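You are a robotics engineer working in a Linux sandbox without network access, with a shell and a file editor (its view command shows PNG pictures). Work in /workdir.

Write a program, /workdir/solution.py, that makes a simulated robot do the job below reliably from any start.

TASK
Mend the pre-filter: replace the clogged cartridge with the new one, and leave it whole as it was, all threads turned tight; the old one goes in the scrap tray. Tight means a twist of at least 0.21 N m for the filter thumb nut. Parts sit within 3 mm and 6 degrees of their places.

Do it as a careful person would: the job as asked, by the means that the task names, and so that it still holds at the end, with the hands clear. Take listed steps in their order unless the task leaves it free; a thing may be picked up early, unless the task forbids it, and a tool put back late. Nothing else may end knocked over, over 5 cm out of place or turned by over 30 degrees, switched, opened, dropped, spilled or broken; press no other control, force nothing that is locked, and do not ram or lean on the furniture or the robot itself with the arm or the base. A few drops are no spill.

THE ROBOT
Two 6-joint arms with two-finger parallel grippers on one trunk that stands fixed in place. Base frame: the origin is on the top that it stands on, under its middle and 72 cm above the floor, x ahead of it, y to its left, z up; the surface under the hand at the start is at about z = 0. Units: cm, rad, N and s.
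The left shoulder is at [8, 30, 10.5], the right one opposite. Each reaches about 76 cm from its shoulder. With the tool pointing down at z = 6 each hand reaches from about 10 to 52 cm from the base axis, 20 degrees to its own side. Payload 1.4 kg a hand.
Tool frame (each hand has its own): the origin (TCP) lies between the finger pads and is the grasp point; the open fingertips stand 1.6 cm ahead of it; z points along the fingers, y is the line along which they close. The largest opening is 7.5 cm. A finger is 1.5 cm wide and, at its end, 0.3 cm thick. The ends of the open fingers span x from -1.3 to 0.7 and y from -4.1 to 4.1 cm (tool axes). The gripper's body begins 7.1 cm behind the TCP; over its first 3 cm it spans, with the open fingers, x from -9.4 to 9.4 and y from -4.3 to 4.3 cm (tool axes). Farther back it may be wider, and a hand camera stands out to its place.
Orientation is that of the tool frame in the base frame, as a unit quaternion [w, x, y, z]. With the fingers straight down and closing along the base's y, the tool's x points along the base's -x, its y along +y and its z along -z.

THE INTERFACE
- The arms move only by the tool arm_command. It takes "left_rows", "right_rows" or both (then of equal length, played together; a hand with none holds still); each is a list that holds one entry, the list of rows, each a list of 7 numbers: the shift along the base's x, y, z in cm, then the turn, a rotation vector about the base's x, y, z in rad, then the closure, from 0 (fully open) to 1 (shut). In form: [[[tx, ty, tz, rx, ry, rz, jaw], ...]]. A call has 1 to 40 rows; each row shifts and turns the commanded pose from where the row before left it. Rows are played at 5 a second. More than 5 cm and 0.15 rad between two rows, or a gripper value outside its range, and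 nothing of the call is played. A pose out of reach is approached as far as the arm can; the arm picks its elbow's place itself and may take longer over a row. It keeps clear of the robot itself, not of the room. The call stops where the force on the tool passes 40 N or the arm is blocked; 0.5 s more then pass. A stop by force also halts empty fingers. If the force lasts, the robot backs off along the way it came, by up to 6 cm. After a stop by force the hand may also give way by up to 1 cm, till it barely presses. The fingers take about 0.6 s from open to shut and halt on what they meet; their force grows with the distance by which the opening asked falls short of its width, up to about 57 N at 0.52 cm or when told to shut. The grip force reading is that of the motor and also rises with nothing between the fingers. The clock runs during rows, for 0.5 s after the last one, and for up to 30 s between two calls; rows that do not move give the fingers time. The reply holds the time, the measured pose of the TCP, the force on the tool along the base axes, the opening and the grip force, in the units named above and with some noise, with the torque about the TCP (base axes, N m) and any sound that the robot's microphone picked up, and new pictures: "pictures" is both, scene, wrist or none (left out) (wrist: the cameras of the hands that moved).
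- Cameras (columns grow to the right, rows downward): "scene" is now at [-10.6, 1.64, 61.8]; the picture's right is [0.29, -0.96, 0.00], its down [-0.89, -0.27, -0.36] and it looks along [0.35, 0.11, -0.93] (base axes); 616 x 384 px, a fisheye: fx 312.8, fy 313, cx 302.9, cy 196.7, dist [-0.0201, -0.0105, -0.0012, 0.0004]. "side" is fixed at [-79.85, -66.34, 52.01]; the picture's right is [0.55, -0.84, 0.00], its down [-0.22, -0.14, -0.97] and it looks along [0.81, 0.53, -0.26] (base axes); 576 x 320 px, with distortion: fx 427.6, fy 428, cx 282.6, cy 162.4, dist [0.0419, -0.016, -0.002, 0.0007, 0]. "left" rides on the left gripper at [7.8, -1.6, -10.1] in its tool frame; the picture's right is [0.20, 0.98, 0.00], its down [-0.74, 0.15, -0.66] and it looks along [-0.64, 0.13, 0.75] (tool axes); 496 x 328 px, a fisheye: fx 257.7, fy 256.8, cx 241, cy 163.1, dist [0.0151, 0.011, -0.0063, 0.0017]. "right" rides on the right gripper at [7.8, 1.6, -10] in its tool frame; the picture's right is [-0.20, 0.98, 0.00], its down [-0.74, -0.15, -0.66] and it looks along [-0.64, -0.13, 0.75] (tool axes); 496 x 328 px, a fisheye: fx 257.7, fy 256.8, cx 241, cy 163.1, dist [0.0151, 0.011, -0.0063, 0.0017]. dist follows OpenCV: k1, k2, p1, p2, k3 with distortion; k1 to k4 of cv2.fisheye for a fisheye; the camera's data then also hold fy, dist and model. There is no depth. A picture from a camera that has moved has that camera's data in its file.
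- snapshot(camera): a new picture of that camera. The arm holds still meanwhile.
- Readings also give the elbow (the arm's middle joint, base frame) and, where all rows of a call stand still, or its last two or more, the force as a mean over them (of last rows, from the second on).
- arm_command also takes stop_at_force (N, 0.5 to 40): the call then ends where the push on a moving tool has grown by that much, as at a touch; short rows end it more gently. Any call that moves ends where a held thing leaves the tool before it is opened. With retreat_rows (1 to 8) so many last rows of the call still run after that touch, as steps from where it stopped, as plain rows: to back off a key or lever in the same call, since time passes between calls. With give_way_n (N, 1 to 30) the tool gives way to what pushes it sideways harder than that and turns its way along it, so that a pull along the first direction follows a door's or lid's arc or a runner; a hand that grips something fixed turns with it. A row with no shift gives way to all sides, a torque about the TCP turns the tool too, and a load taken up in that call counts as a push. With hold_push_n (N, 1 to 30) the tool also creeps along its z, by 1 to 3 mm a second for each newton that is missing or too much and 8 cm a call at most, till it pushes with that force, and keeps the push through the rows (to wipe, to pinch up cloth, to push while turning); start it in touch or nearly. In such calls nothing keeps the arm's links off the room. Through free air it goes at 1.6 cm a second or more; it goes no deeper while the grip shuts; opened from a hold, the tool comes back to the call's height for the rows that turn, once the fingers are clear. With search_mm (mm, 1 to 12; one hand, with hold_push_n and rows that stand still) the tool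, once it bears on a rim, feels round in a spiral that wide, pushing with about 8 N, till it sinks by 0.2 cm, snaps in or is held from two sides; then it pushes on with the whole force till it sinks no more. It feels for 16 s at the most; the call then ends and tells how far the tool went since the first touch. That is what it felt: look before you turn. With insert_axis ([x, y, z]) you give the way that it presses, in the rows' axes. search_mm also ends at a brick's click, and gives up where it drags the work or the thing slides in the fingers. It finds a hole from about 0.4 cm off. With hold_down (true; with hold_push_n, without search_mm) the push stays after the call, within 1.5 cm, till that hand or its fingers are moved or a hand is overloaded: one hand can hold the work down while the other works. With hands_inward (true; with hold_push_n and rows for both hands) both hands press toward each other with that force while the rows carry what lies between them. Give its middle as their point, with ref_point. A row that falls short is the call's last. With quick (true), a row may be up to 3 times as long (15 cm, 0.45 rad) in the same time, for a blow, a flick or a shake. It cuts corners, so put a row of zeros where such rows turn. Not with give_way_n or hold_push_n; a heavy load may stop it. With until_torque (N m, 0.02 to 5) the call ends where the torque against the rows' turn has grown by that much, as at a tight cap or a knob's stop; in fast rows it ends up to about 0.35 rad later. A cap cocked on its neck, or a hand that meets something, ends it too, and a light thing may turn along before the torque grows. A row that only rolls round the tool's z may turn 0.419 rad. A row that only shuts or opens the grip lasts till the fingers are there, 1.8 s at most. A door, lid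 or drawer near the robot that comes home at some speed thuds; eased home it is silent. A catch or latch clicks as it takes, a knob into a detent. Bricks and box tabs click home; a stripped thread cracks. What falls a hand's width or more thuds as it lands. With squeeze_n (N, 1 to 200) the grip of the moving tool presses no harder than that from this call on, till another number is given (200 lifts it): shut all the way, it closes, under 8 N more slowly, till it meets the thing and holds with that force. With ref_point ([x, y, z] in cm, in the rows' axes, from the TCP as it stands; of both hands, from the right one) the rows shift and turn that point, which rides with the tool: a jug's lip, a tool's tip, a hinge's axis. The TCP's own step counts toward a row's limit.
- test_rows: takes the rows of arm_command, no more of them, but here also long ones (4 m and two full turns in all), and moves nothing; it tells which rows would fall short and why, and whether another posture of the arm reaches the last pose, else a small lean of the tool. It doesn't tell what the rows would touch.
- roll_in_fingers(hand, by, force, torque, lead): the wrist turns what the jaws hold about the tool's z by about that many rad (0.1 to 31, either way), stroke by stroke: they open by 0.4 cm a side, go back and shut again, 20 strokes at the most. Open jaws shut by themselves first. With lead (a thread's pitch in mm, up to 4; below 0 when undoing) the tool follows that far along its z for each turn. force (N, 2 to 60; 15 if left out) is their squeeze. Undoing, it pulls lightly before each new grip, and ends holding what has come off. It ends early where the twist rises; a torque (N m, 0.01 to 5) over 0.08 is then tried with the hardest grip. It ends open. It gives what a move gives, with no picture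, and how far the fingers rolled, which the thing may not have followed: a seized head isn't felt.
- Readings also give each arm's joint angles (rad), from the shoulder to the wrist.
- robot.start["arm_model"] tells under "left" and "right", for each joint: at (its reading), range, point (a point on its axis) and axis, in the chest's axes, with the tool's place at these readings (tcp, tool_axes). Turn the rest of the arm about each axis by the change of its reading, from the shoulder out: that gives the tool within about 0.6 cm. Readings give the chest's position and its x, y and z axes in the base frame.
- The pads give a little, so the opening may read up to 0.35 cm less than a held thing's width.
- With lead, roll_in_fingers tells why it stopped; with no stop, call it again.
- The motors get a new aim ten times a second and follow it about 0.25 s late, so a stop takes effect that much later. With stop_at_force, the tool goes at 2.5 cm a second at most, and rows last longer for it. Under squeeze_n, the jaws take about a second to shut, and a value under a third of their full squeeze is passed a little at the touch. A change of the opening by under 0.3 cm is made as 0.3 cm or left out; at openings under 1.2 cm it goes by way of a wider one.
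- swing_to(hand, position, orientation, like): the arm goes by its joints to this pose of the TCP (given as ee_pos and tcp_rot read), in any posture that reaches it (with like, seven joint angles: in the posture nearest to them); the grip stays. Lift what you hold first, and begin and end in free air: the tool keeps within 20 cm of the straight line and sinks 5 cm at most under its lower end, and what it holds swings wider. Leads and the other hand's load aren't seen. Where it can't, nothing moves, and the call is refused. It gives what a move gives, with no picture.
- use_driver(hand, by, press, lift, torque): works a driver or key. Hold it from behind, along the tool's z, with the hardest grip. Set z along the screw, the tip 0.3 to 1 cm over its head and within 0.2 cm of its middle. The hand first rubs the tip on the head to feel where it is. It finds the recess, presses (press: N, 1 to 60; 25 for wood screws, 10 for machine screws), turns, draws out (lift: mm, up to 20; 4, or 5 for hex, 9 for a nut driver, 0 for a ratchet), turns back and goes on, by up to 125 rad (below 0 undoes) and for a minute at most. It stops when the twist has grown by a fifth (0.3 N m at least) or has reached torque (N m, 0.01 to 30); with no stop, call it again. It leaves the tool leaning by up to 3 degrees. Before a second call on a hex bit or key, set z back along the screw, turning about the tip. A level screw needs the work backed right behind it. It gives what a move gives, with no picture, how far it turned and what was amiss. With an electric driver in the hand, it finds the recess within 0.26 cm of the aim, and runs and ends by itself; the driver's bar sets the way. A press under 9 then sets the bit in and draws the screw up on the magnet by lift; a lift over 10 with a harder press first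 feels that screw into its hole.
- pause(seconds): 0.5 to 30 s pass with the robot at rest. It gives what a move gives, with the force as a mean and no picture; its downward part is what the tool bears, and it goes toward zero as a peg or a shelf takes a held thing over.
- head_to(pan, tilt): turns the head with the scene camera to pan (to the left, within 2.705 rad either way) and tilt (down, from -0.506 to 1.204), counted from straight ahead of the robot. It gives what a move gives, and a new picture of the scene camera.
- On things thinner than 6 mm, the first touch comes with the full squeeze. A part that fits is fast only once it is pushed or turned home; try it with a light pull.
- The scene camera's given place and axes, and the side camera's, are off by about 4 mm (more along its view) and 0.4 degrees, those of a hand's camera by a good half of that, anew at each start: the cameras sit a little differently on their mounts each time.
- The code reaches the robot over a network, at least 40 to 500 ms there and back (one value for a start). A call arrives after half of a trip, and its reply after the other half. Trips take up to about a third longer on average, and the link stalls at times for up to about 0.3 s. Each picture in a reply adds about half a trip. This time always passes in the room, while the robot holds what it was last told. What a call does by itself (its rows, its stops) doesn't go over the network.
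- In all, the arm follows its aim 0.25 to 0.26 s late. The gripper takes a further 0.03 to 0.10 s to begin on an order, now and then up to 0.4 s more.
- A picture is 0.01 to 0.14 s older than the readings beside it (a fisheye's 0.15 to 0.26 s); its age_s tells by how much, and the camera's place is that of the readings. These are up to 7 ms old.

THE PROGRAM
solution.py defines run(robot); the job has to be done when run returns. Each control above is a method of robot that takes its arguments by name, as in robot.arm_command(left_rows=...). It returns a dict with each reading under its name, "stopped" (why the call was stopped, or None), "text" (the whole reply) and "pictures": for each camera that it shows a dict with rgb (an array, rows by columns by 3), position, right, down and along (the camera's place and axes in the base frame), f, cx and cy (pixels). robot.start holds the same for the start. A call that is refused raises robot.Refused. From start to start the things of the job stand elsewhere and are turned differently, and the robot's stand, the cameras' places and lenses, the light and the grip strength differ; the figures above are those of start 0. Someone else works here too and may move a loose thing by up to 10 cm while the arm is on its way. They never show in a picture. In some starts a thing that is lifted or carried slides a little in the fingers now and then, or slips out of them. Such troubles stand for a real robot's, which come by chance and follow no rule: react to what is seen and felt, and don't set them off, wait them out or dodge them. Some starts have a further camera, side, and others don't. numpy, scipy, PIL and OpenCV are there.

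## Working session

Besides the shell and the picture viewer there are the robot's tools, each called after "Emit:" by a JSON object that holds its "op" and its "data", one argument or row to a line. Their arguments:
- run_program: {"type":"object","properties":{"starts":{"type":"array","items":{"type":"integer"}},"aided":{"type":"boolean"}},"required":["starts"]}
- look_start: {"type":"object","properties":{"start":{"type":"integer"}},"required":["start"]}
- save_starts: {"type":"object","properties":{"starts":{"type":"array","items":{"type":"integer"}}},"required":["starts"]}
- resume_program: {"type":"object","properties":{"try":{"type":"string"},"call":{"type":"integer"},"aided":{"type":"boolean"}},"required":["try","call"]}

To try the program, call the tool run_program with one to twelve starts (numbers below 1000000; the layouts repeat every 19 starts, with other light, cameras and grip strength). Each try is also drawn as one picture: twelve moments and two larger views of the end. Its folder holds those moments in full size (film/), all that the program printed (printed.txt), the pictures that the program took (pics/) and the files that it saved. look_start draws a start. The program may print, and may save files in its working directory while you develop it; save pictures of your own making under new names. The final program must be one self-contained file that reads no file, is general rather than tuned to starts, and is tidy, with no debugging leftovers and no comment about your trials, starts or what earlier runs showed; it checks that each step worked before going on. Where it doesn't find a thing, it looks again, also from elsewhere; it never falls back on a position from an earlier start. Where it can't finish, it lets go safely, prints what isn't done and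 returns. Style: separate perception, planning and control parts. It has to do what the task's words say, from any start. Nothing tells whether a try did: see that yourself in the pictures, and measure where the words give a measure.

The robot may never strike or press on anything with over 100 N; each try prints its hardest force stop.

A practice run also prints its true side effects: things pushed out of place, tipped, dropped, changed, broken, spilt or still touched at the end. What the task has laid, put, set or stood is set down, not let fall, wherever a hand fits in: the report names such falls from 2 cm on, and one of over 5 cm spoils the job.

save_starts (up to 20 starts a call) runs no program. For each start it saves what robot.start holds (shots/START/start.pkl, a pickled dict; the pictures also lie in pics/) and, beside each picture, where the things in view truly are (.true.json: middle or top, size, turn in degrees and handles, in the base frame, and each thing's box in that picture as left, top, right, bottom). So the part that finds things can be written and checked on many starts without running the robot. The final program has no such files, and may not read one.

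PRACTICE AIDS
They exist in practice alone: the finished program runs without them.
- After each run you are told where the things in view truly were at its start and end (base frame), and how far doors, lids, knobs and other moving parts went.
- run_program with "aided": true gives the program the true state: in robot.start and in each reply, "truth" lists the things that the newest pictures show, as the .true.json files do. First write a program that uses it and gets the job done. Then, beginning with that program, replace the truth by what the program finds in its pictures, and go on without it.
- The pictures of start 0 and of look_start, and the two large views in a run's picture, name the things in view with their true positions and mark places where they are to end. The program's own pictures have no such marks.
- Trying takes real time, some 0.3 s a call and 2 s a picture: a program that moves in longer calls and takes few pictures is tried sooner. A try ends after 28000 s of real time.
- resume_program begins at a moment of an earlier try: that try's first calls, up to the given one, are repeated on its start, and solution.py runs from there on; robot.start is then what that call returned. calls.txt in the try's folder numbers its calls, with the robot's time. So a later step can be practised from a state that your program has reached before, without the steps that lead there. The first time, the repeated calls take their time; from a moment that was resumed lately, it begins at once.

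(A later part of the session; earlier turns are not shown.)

View /workdir/tmp/m1.png

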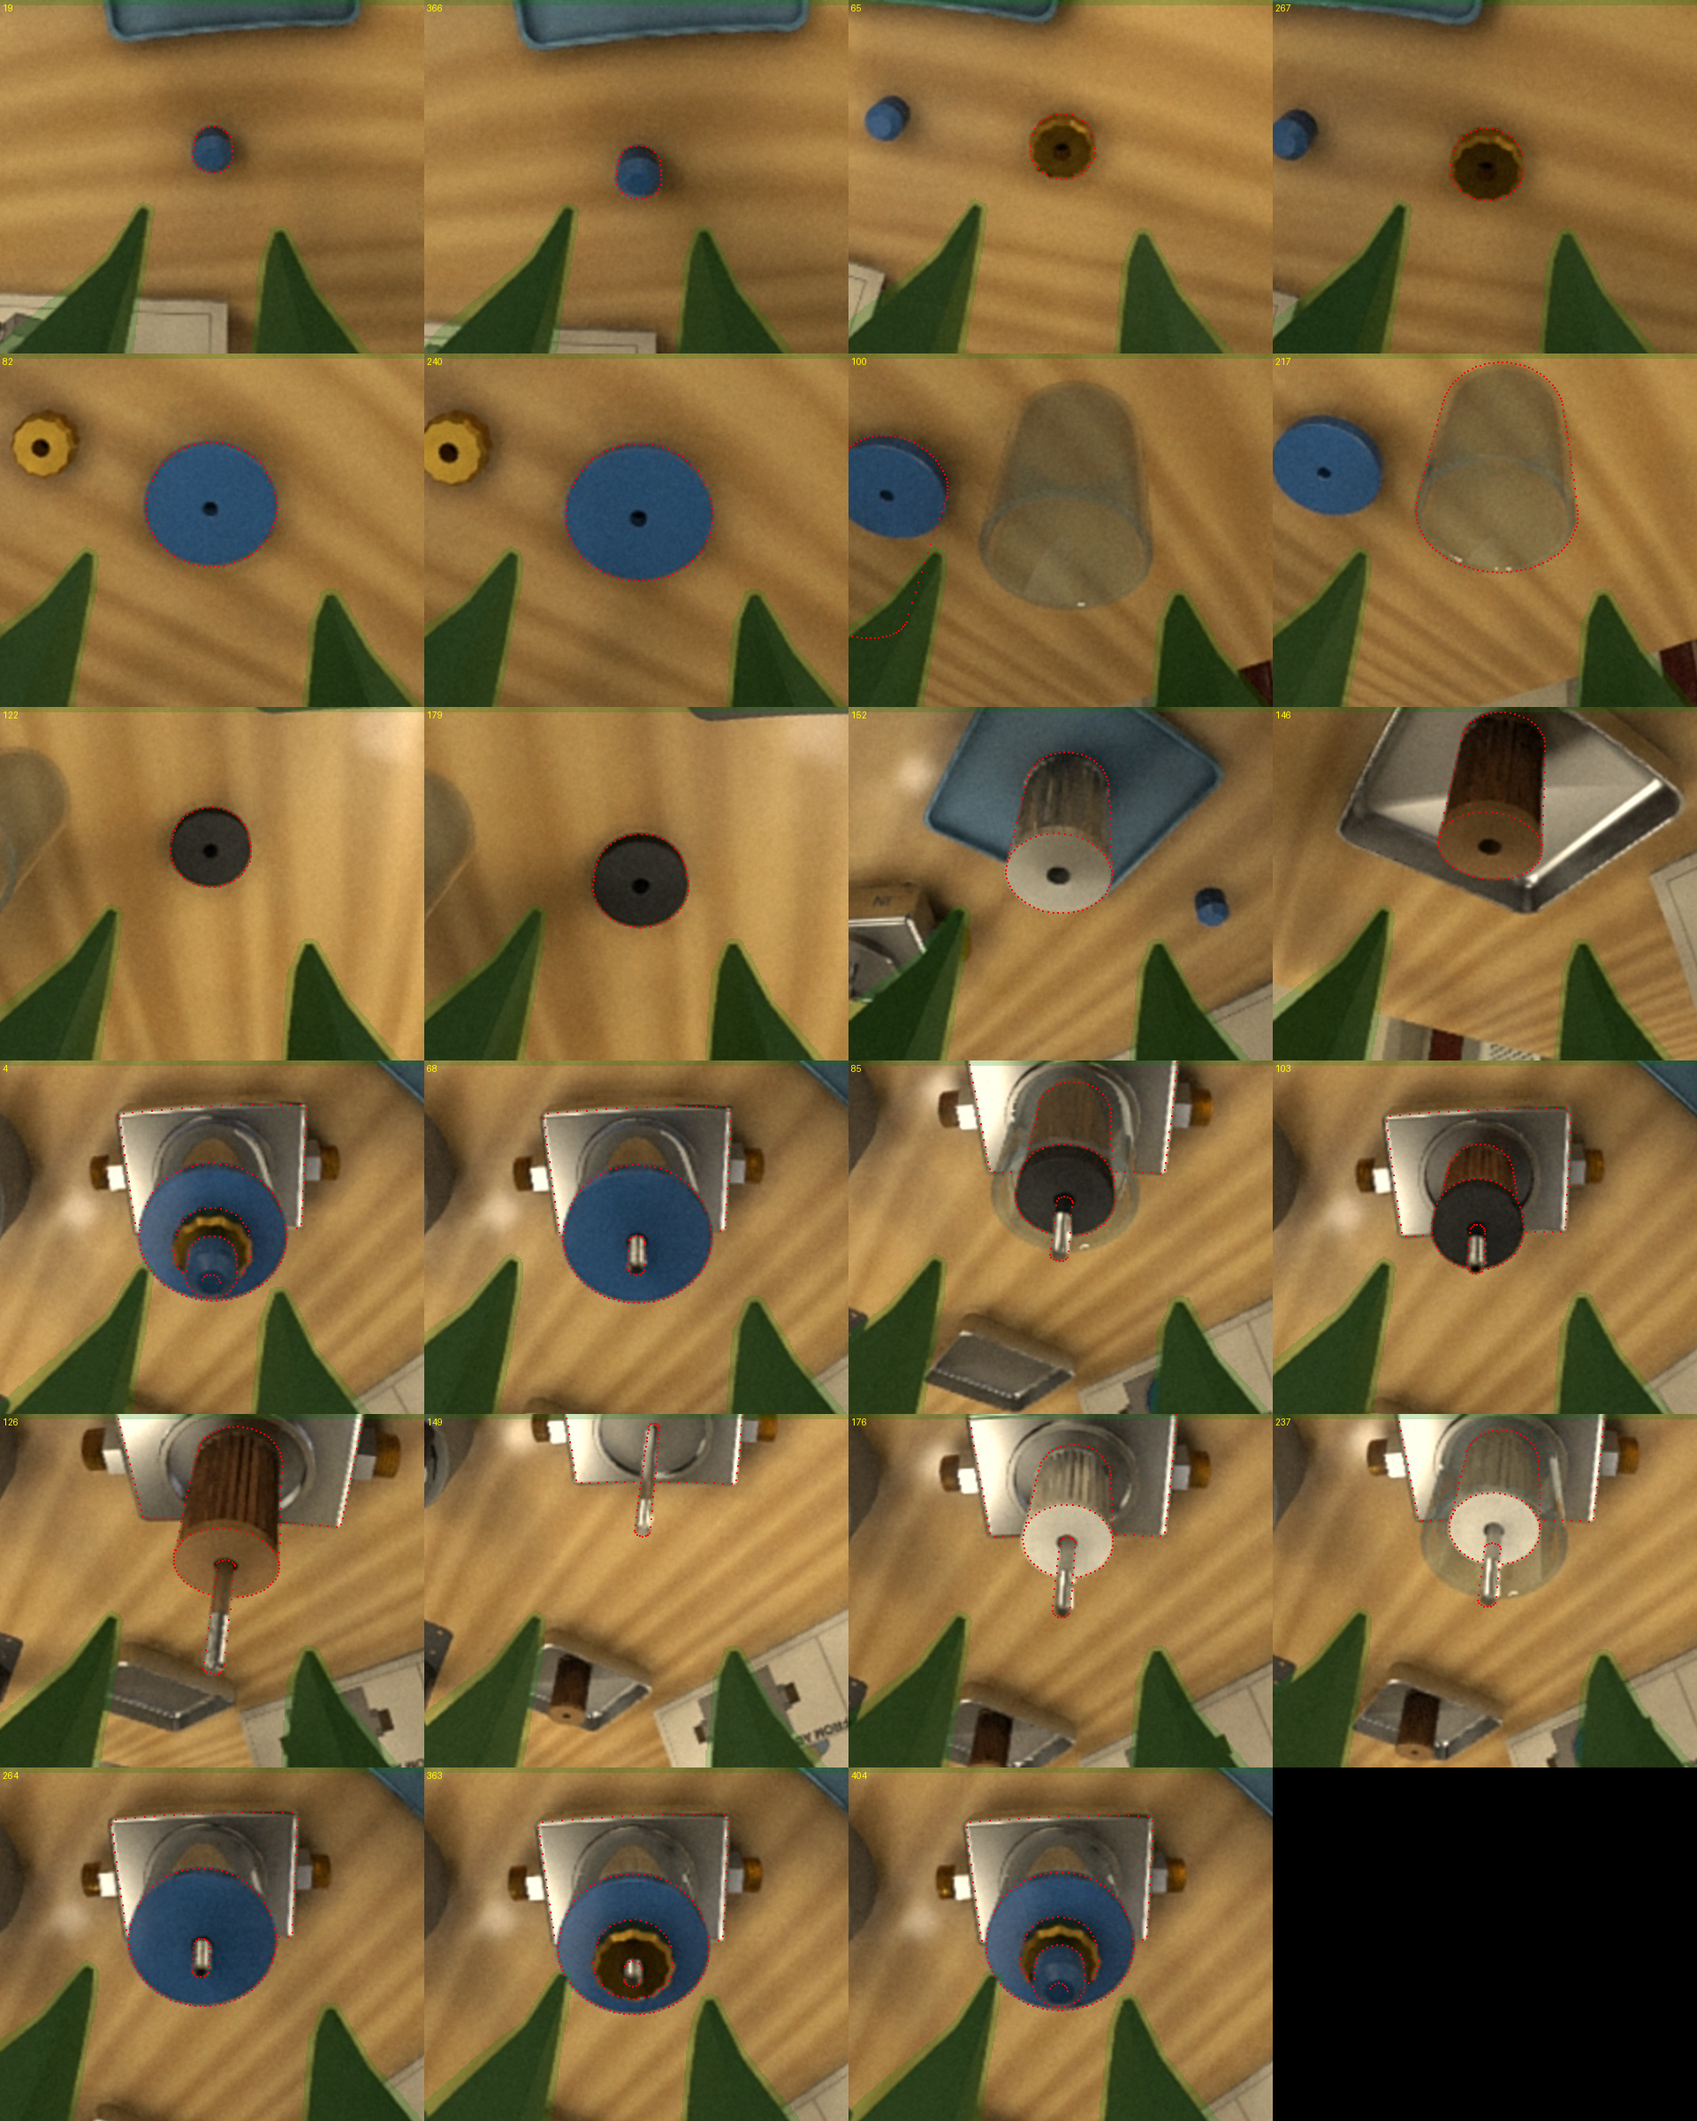

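View /workdir/tmp/m2.png

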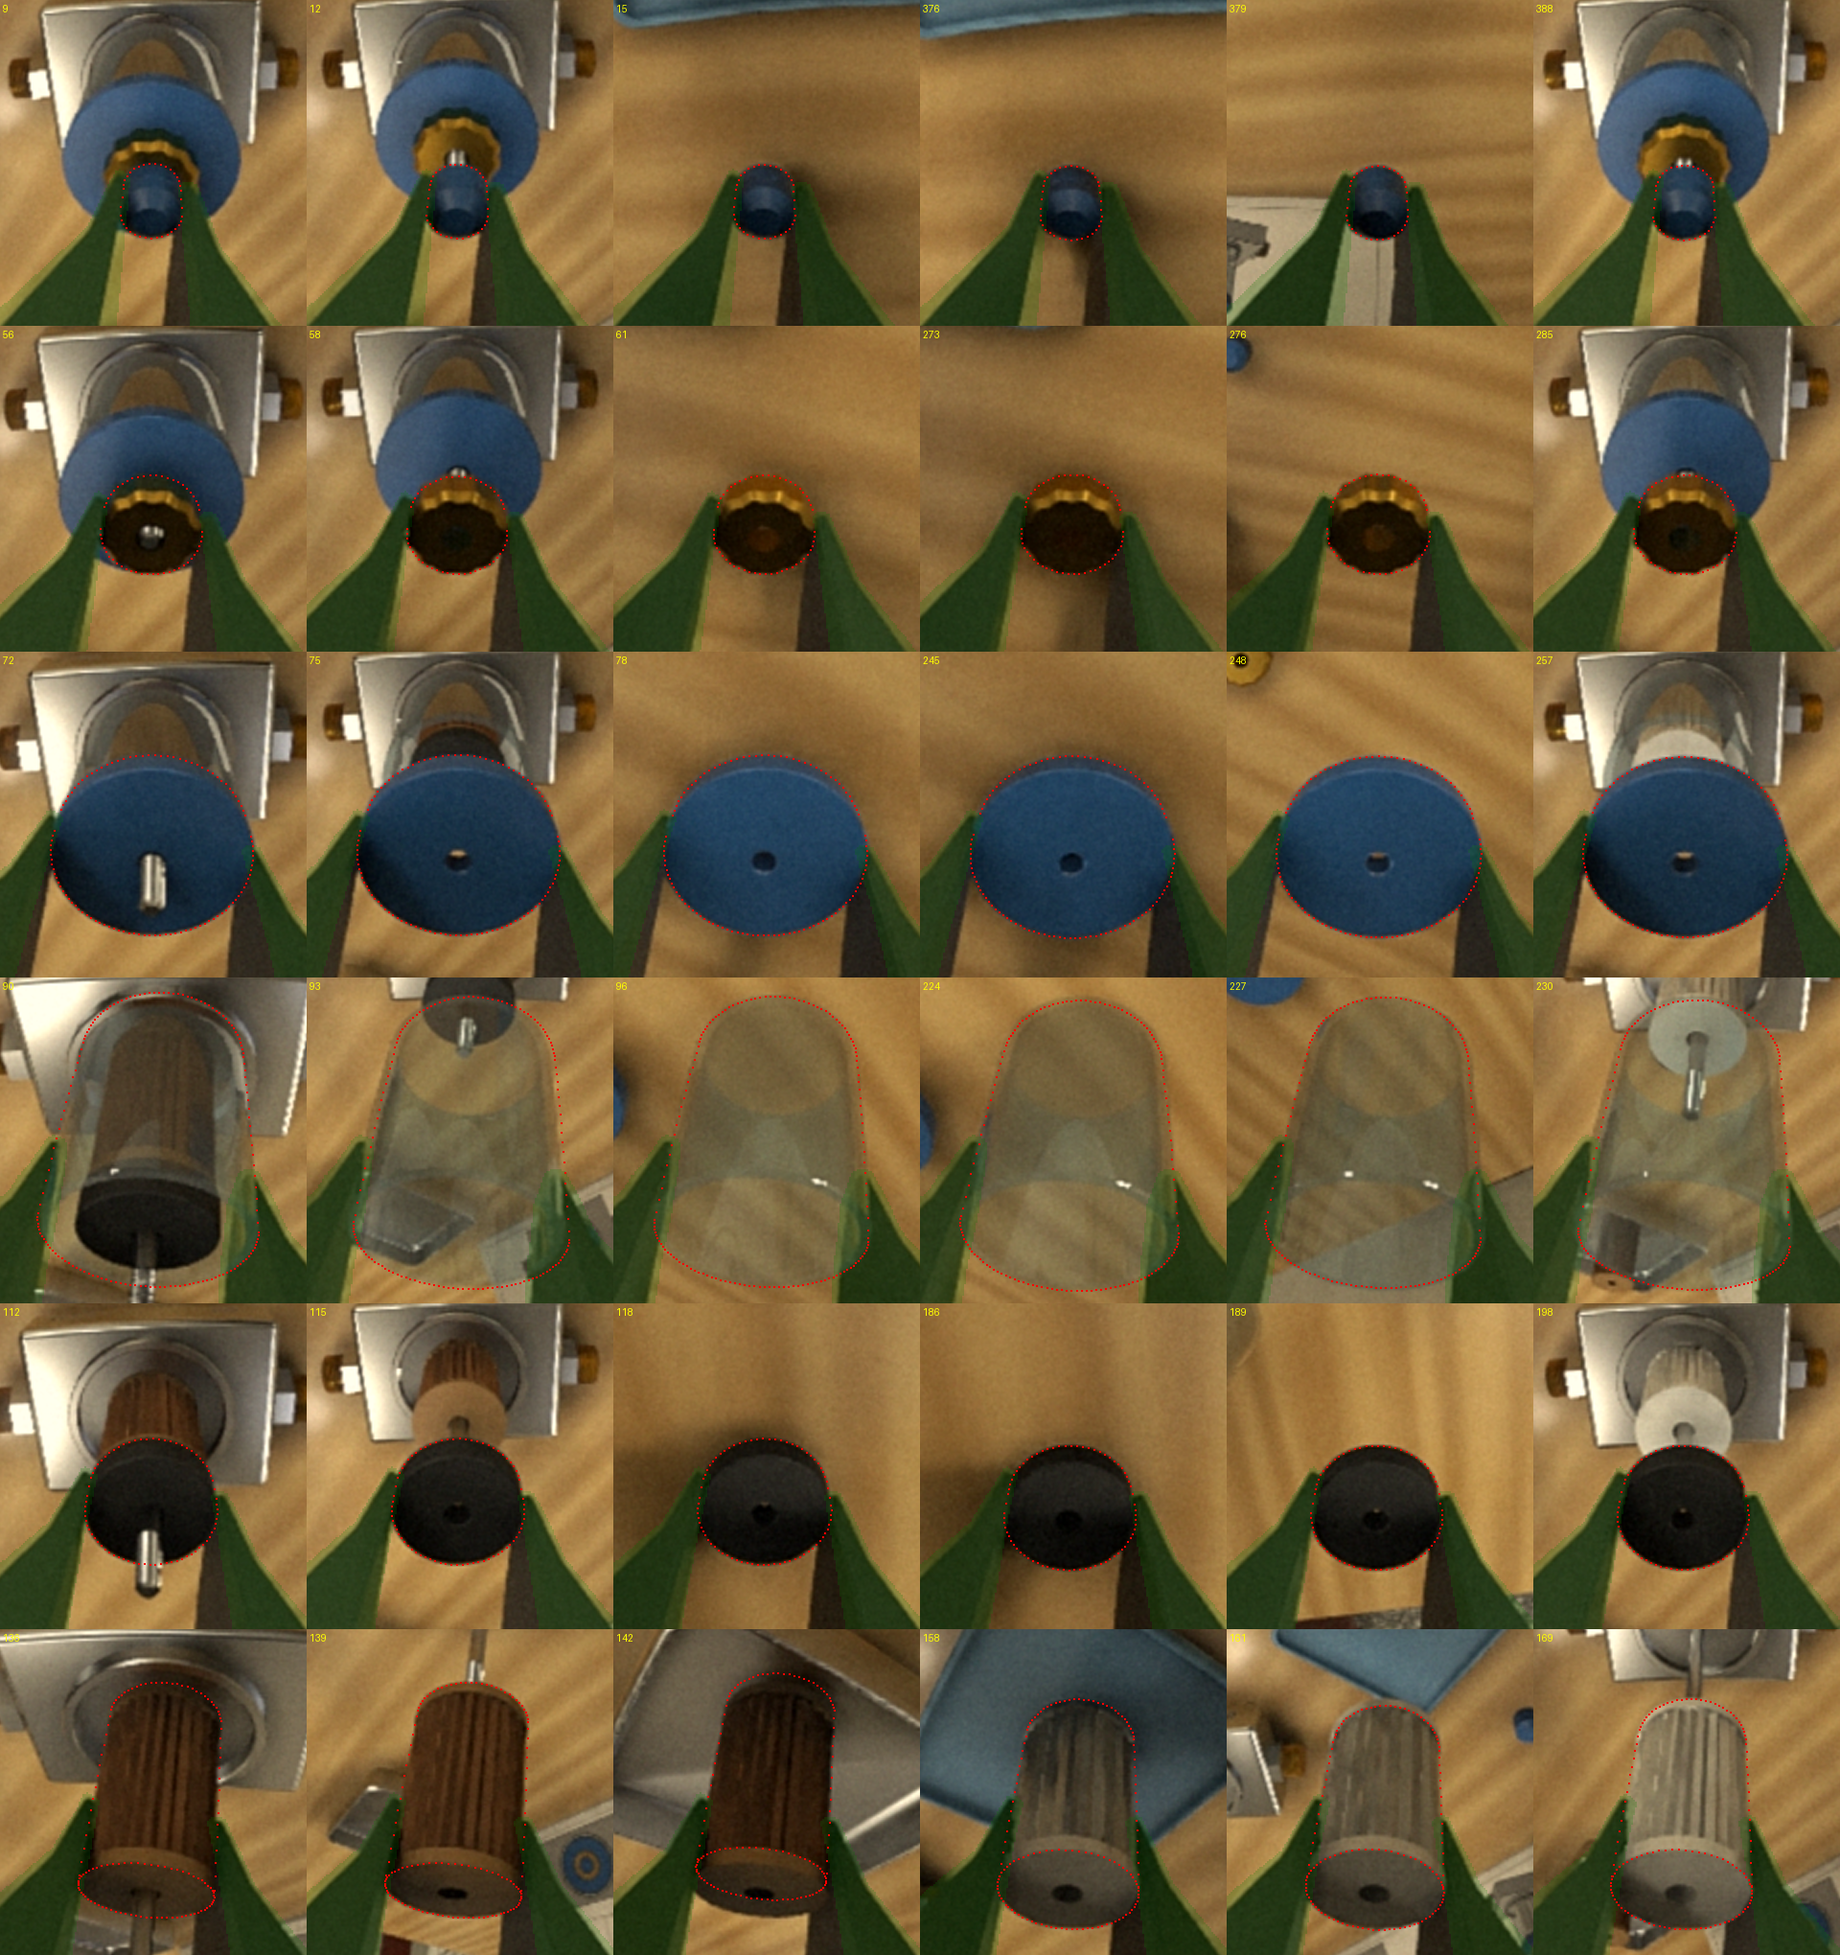

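```bash
cd /workdir; ls; ls src dev runs; cat src/10_base.py src/20_shapes.py
```

```text
dev
pics
runs
shots
solution.py
src
start0
tmp
dev:
__pycache__
a1.py
ba.py
build.py
cal_start0.npy
cal_start2.npy
cam.py
edge.py
em.py
em2.py
em3.py
exp.py
f1.py
f2.py
f3.py
f4.py
gauge.py
kin.py
lib.py
lib2.py
lm.py
mont.py
o1.py
sfm.py
sol.py
t1.py
t2.py
t3.py
t4.py
t5.py
t6.py
t7.py
viz.py

runs:
002_start0
003_start0
003_start17
003_start2
004_start0
005_start0
005_start2
006_start0
006_start2
006_start3
007_start0
007_start2
008_start12
008_start3
009_start0
010_start0
011_start0
012_start0

src:
10_base.py
20_shapes.py
25_parts.py
30_map.py
40_model.py
50_plan.py
60_arm.py
"""Replace the clogged cartridge of a water pre-filter with one arm.

The filter is a stack on a threaded rod: cartridge, seal, barrel, cover, thumb
nut and cap.  The head camera maps the table, the hand camera calibrates the
arm on the filter, and every part is then measured where it stands and again in
the fingers.  Lengths are in cm, angles in rad, forces in N.
"""

from dataclasses import dataclass, replace
from typing import NamedTuple

import cv2
import numpy as np
from scipy import ndimage
from scipy.spatial.transform import Rotation

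# =============================================================================
# Geometry
# =============================================================================

UP = np.array([0.0, 0.0, 1.0])
FLAT = np.array([1.0, 1.0, 0.0])
norm = np.linalg.norm


class Trouble(Exception):
    """A step could not be done."""


def rot(vector):
    return cv2.Rodrigues(np.asarray(vector, float))[0]


def rotvec(matrix):
    return Rotation.from_matrix(matrix).as_rotvec()


def wrap(angle):
    return (angle + np.pi) % (2 * np.pi) - np.pi


def unit(vectors):
    return vectors / (norm(vectors, axis=-1, keepdims=True) + 1e-12)


def heading(angle):
    """Level unit vector(s) at that angle from the x axis."""
    return np.stack([np.cos(angle), np.sin(angle), np.zeros_like(angle)], -1)


def grid(radius, step):
    """Level offsets that fill a disc."""
    ticks = np.arange(-int(radius / step), int(radius / step) + 1) * step
    points = np.stack(np.meshgrid(ticks, ticks, [0.0]), -1).reshape(-1, 3)
    return points[norm(points, axis=1) <= radius + 1e-9]


def tool_axes(yaw, pitch=0.0):
    """Fingers down, leaning outward by pitch in the direction yaw."""
    return rot(yaw * UP) @ rot([0, -pitch, 0]) @ np.diag([-1.0, 1.0, -1.0])


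def tool_yaw(axes):
    return np.arctan2(-axes[0, 1], axes[1, 1])


class Pose(NamedTuple):
    at: np.ndarray
    axes: np.ndarray = np.eye(3)

    def outer(self, points):
        """From this frame into the one that it is given in."""
        return np.asarray(points) @ self.axes.T + self.at

    def inner(self, points):
        return (np.asarray(points) - self.at) @ self.axes

    def then(self, other):
        return Pose(self.outer(other.at), self.axes @ other.axes)

    def inverse(self):
        return Pose(-self.at @ self.axes, self.axes.T)

    def moved(self, shift):
        return Pose(self.at + shift, self.axes)

    def nudged(self, step):
        """Shifted by step[:3] and turned by step[3:], in its own axes."""
        return self.then(Pose(step[:3], rot(step[3:])))

    def toward(self, other, share):
        turn = rotvec(other.axes @ self.axes.T)
        return Pose(self.at + share * (other.at - self.at),
                    rot(share * turn) @ self.axes)

    @property
    def tilt(self):
        return np.arccos(np.clip(self.axes[2, 2], -1, 1))


def tool_reading(reply, side):
    w, x, y, z = reply[side + "_tcp_rot"]
    return Pose(np.array(reply[side + "_ee_pos"], float),
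                Rotation.from_quat([x, y, z, w]).as_matrix())


def camera_reading(data):
    axes = np.array([data["right"], data["down"], data["along"]], float).T
    return Pose(np.array(data["position"], float),
                Rotation.from_matrix(axes).as_matrix())


# =============================================================================
# Perception: outlines of the things
# =============================================================================

# Colours are scaled so that the table's wood is (1, 1, 1).  A cue is the mix
# of red, green and blue that is higher inside an outline than outside it.
BLUE = (-1.0, 0.0, 0.5)
GREY = (-1.0, 0.0, 1.0)
DARK = (-0.8, -0.2, 0.0)
BRASS = (0.0, 0.0, -0.7)
ANY = (0.0, 0.0, 0.0)

# One finger's corners as (tool x, outward from its pad, tool z).
FINGER_TIP = [(-2.6, 0, -1.2), (-0.675, 0, 1.5), (0.57, 0, 1.54),
              (0.74, 0.2, 1.39), (0.68, 0.71, -1.2)]
FINGER_ROOT = [(0.7, 2.5, -4.9), (0.7, 2.7, -7.1), (0.7, 0, -7.1)]
FINGER_BACK = [(-6.5, 0, -6.7)]
HAND_BODY = [(-6, -7, -5), (-6, 7, -5), (4, 7, -8), (4, -7, -8)]


def edge_rows(points, along, outward, cue):
    """Outline points, each with its tangent, its outer side and its cue."""
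    columns = np.broadcast_arrays(points, along, outward, np.array(cue))
    return np.stack(columns, 1)


def spacing(eye):
    return 0.012 * norm(eye)


def line_edges(start, end, outward, cue, step):
    start, end = np.array(start, float), np.array(end, float)
    count = max(2, round(norm(end - start) / step))
    shares = (np.arange(count)[:, None] + 0.5) / count
    return edge_rows(start + shares * (end - start), unit(end - start),
                     np.array(outward, float), cue)


def ring_edges(radius, height, cue, step):
    count = max(16, round(2 * np.pi * radius / step))
    out = heading(np.arange(count) * 2 * np.pi / count)
    return edge_rows(radius * out + height * UP, np.cross(UP, out), out, cue)


@dataclass(frozen=True)
class Drum:
    """A cylinder round the z axis."""
    radius: float
    bottom: float
    top: float
    cue: tuple = None          # None: it only hides other edges
    lid: bool = False          # its top differs in colour from its side
    solid: bool = True

    def raised(self, height):
        return replace(self, bottom=self.bottom + height, top=self.top + height)

    def edges(self, eye):
        if self.cue is None:
            return np.zeros((0, 4, 3))
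        step = spacing(eye - self.top * UP)
        upper = ring_edges(self.radius, self.top, self.cue, step)
        lower = ring_edges(self.radius, self.bottom, self.cue, step)
        near = upper[:, 2] @ eye > self.radius
        rows = [upper[~near], lower[near]]
        if self.lid:
            rows.append(ring_edges(self.radius, self.top, ANY, step)[near])
        reach = norm(eye[:2])
        if reach > self.radius and self.top - self.bottom > 1.0:
            middle = np.arctan2(eye[1], eye[0])
            half = np.arccos(self.radius / reach)
            for out in heading(np.array([middle - half, middle + half])):
                rows.append(line_edges(self.radius * out + self.bottom * UP,
                                       self.radius * out + self.top * UP,
                                       out, self.cue, 2.5 * step))
        return np.concatenate(rows)

    def hides(self, eye, points, margin=0.12):
        ray = points - eye
        a = (ray[:, :2] ** 2).sum(1) + 1e-12
        b = ray[:, :2] @ eye[:2]
        gap = b * b - a * (eye[:2] @ eye[:2] - (self.radius + margin) ** 2)
        root = np.sqrt(np.maximum(gap, 0))
        fall = np.minimum(ray[:, 2], -1e-9)
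        enter = np.maximum((-b - root) / a, (self.top - eye[2]) / fall)
        leave = np.minimum((-b + root) / a, (self.bottom - eye[2]) / fall)
        return self.solid & (gap > 0) & (enter < np.minimum(leave, 0.995))


@dataclass(frozen=True)
class Plate:
    """A level rectangle."""
    length: float
    width: float
    top: float
    cue: tuple

    def edges(self, eye):
        signs = np.array([(1, 1, 1), (-1, 1, 1), (-1, -1, 1), (1, -1, 1)])
        corners = signs * (self.length / 2, self.width / 2, self.top)
        return np.concatenate([
            line_edges(a, b, unit((a + b) * FLAT), self.cue, 1.5 * spacing(eye))
            for a, b in zip(corners, np.roll(corners, -1, 0))])

    def hides(self, eye, points):
        return np.zeros(len(points), bool)


@dataclass(frozen=True)
class Fingers:
    """The two fingertips, in the tool's axes, seen from the point `origin`."""
    opening: float
    origin: np.ndarray

    def corners(self, outline, side):
        return (np.array(outline) + (0, self.opening / 2, 0)) * (1, side, 1) - self.origin

    def edges(self, eye):
        rows = []
        for side in (-1, 1):
            corners = self.corners(FINGER_TIP, side)
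            for a, b in zip(corners, corners[1:]):
                outward = side * unit(np.cross(b - a, a - eye))
                rows.append(line_edges(a, b, outward, DARK, 0.2))
        return np.concatenate(rows)

    def hides(self, eye, points):
        return np.zeros(len(points), bool)


def outline(shape, pose, eye, blockers=()):
    """The edges of a shape that show from `eye`, in the shape's own frame.

    A shape is a tuple of pieces; blockers are (shape, pose) pairs before it.
    """
    found = []
    for piece in shape:
        rows = piece.edges(pose.inner(eye))
        others = [(tuple(p for p in shape if p is not piece), pose), *blockers]
        for pieces, place in others:
            for other in pieces:
                points = place.inner(pose.outer(rows[:, 0]))
                rows = rows[~other.hides(place.inner(eye), points)]
        found.append(rows)
    return np.concatenate(found)


# =============================================================================
# Perception: fitting outlines to pictures
# =============================================================================

EDGE_STRENGTH = 0.045          # colour change per pixel that is half an edge
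EDGE_NOISE = 0.7               # px


class Fit(NamedTuple):
    pose: Pose
    information: np.ndarray    # of a nudge of the pose, from the edges alone
    support: float             # share of the visible outline that was found
    count: int                 # outline points in view


class Picture:
    """A fisheye picture with the pose of its camera."""

    def __init__(self, data, pose, wood=1.0):
        self.rgb = (data["rgb"] / wood).astype(np.float32)
        self.pose = pose
        self.focal = np.array([data["f"], data.get("fy", data["f"])])
        self.centre = np.array([data["cx"], data["cy"]])
        self.lens = np.r_[np.array(data["dist"], float)[3::-1], 1.0]
        self.clear = np.zeros(self.rgb.shape[:2], np.uint8)
        self.clear[3:-3, 3:-3] = 1

    def project(self, points):
        local = self.pose.inner(points)
        angle = np.arctan2(norm(local[..., :2], axis=-1), local[..., 2])
        bent = angle * np.polyval(self.lens, angle ** 2)
        return unit(local[..., :2]) * bent[..., None] * self.focal + self.centre

    def read(self, image, pixels):
        """The nearest pixels of an image of this picture's size."""
        rows, columns = self.clear.shape
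        index = np.clip(np.round(pixels), 0, (columns - 1, rows - 1)).astype(int)
        return image[index[..., 1], index[..., 0]]

    def shows(self, pixels):
        return self.read(self.clear, pixels) > 0

    def colour(self, points):
        """Median colour at those of the points that are in view, or None."""
        pixels = self.project(points)
        pixels = pixels[self.shows(pixels)]
        return np.median(self.read(self.rgb, pixels), 0) if len(pixels) else None

    def hide(self, corners, margin=2):
        """Leave out the polygon with these corners in space."""
        shares = np.linspace(0, 1, 4, endpoint=False)[None, :, None]
        sides = np.roll(corners, -1, 0) - corners
        border = (corners[:, None] + shares * sides[:, None]).reshape(-1, 3)
        polygon = [np.round(self.project(border)).astype(np.int32)]
        cv2.fillPoly(self.clear, polygon, 0)
        cv2.polylines(self.clear, polygon, True, 0, 2 * margin + 1)

    def trace(self, rows, pose):
        """Pixels and outward normals of outline points."""
        points = pose.outer(rows[:, 0])
        pixels = self.project(points)
        along, outward = (self.project(points + 0.01 * rows[:, k] @ pose.axes.T) - pixels
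                          for k in (1, 2))
        normals = unit(along[:, ::-1] * (1, -1))
        return pixels, normals * np.sign((normals * outward).sum(1))[:, None]

    @staticmethod
    def response(slopes, cues):
        """Edge strength from the colour's outward slopes."""
        return np.where(cues.any(-1), -(slopes * cues).sum(-1),
                        0.5 * norm(slopes * (1.0, 0.8, 0.8), axis=-1))

    def find_edges(self, pixels, normals, cues, reach):
        """Distance along each normal to the best edge, and its weight."""
        steps = np.arange(-reach - 2, reach + 2.01, 0.5)
        line = pixels[:, None] + steps[:, None] * normals[:, None]
        across = (normals[:, ::-1] * (1, -1))[:, None]
        profile = np.mean([cv2.remap(self.rgb, (line + k * across).astype(np.float32), None,
                                     cv2.INTER_CUBIC, borderMode=cv2.BORDER_REPLICATE)
                           for k in (-1, 0, 1)], 0)
        slopes = 2 * ndimage.gaussian_filter1d(profile, 1.5, axis=1, order=1)
        strength = self.response(slopes, cues[:, None])
        before, here, after = strength[:, 3:-5], strength[:, 4:-4], strength[:, 5:-3]
        steps = steps[4:-4]
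        peaks = (here >= before) & (here > after) & (here > 0)
        merit = peaks * np.sqrt(np.abs(here)) * np.exp(-0.7 * (steps / reach) ** 2)
        best = np.arange(len(pixels)), merit.argmax(1)
        a, b, c = before[best], here[best], after[best]
        offset = steps[best[1]] + 0.25 * (a - c) / np.minimum(a - 2 * b + c, -1e-9) * peaks[best]
        return offset, peaks[best] * b ** 4 / (b ** 4 + EDGE_STRENGTH ** 4)

    def fit(self, shape, guess, spread, blockers=(), reach=5.0):
        """Refine a pose; `spread` is how far each part of a nudge may go."""
        prior = np.diag(1 / np.maximum(spread, 1e-4) ** 2)
        step = np.zeros(6)
        for reach in np.maximum(reach * np.array([1, 0.7, 0.5, 0.3, 0.2]).round(1), 2).round():
            pose = guess.nudged(step)
            rows = outline(shape, pose, self.pose.at, blockers)
            rows = rows[self.shows(self.project(pose.outer(rows[:, 0])))]
            if len(rows) < 8:
                return Fit(guess, np.zeros((6, 6)), 0.0, len(rows))
            pixels, normals = self.trace(rows, pose)
            offset, weight = self.find_edges(pixels, normals, rows[:, 3], reach)
            slope = np.stack([
                ((self.project(pose.nudged(1e-3 * e).outer(rows[:, 0])) - pixels) * normals).sum(1)
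                for e in np.eye(6)], 1) / 1e-3
            change = np.zeros(6)
            for scale in (reach, reach / 2, reach / 3, reach / 3):
                miss = offset - slope @ change
                trust = weight / (1 + (miss / scale) ** 2) ** 2 / EDGE_NOISE ** 2
                information = slope.T @ (trust[:, None] * slope)
                change = np.linalg.solve(information + prior,
                                         slope.T @ (trust * offset) - prior @ step)
            step = step + change
        support = np.mean(weight * np.exp(-(offset - slope @ change) ** 2 / 2))
        return Fit(guess.nudged(step), information, support, len(rows))

    def scan(self, shape, guess, shifts, blockers=()):
        """How well the outline matches the picture at each shift of a pose."""
        rows = outline(shape, guess, self.pose.at, blockers)
        rows = rows[::1 + len(rows) // 70]
        if not len(rows):
            return np.zeros(len(shifts))
        normals = self.trace(rows, guess)[1]
        pixels = self.project(guess.outer(rows[:, 0]) + shifts[:, None])
        smooth = cv2.GaussianBlur(self.rgb, (0, 0), 1.3)
        slopes = sum(self.read(cv2.Sobel(smooth, -1, 1 - k, k, scale=1 / 8), pixels)
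                     * normals[:, k, None] for k in (0, 1))
        strength = np.maximum(self.response(slopes, rows[:, 3]), 0)
        shown = self.shows(pixels)
        merit = shown * strength / (strength + EDGE_STRENGTH)
        return merit.sum(1) / np.maximum(shown.sum(1), 0.6 * len(rows))
```

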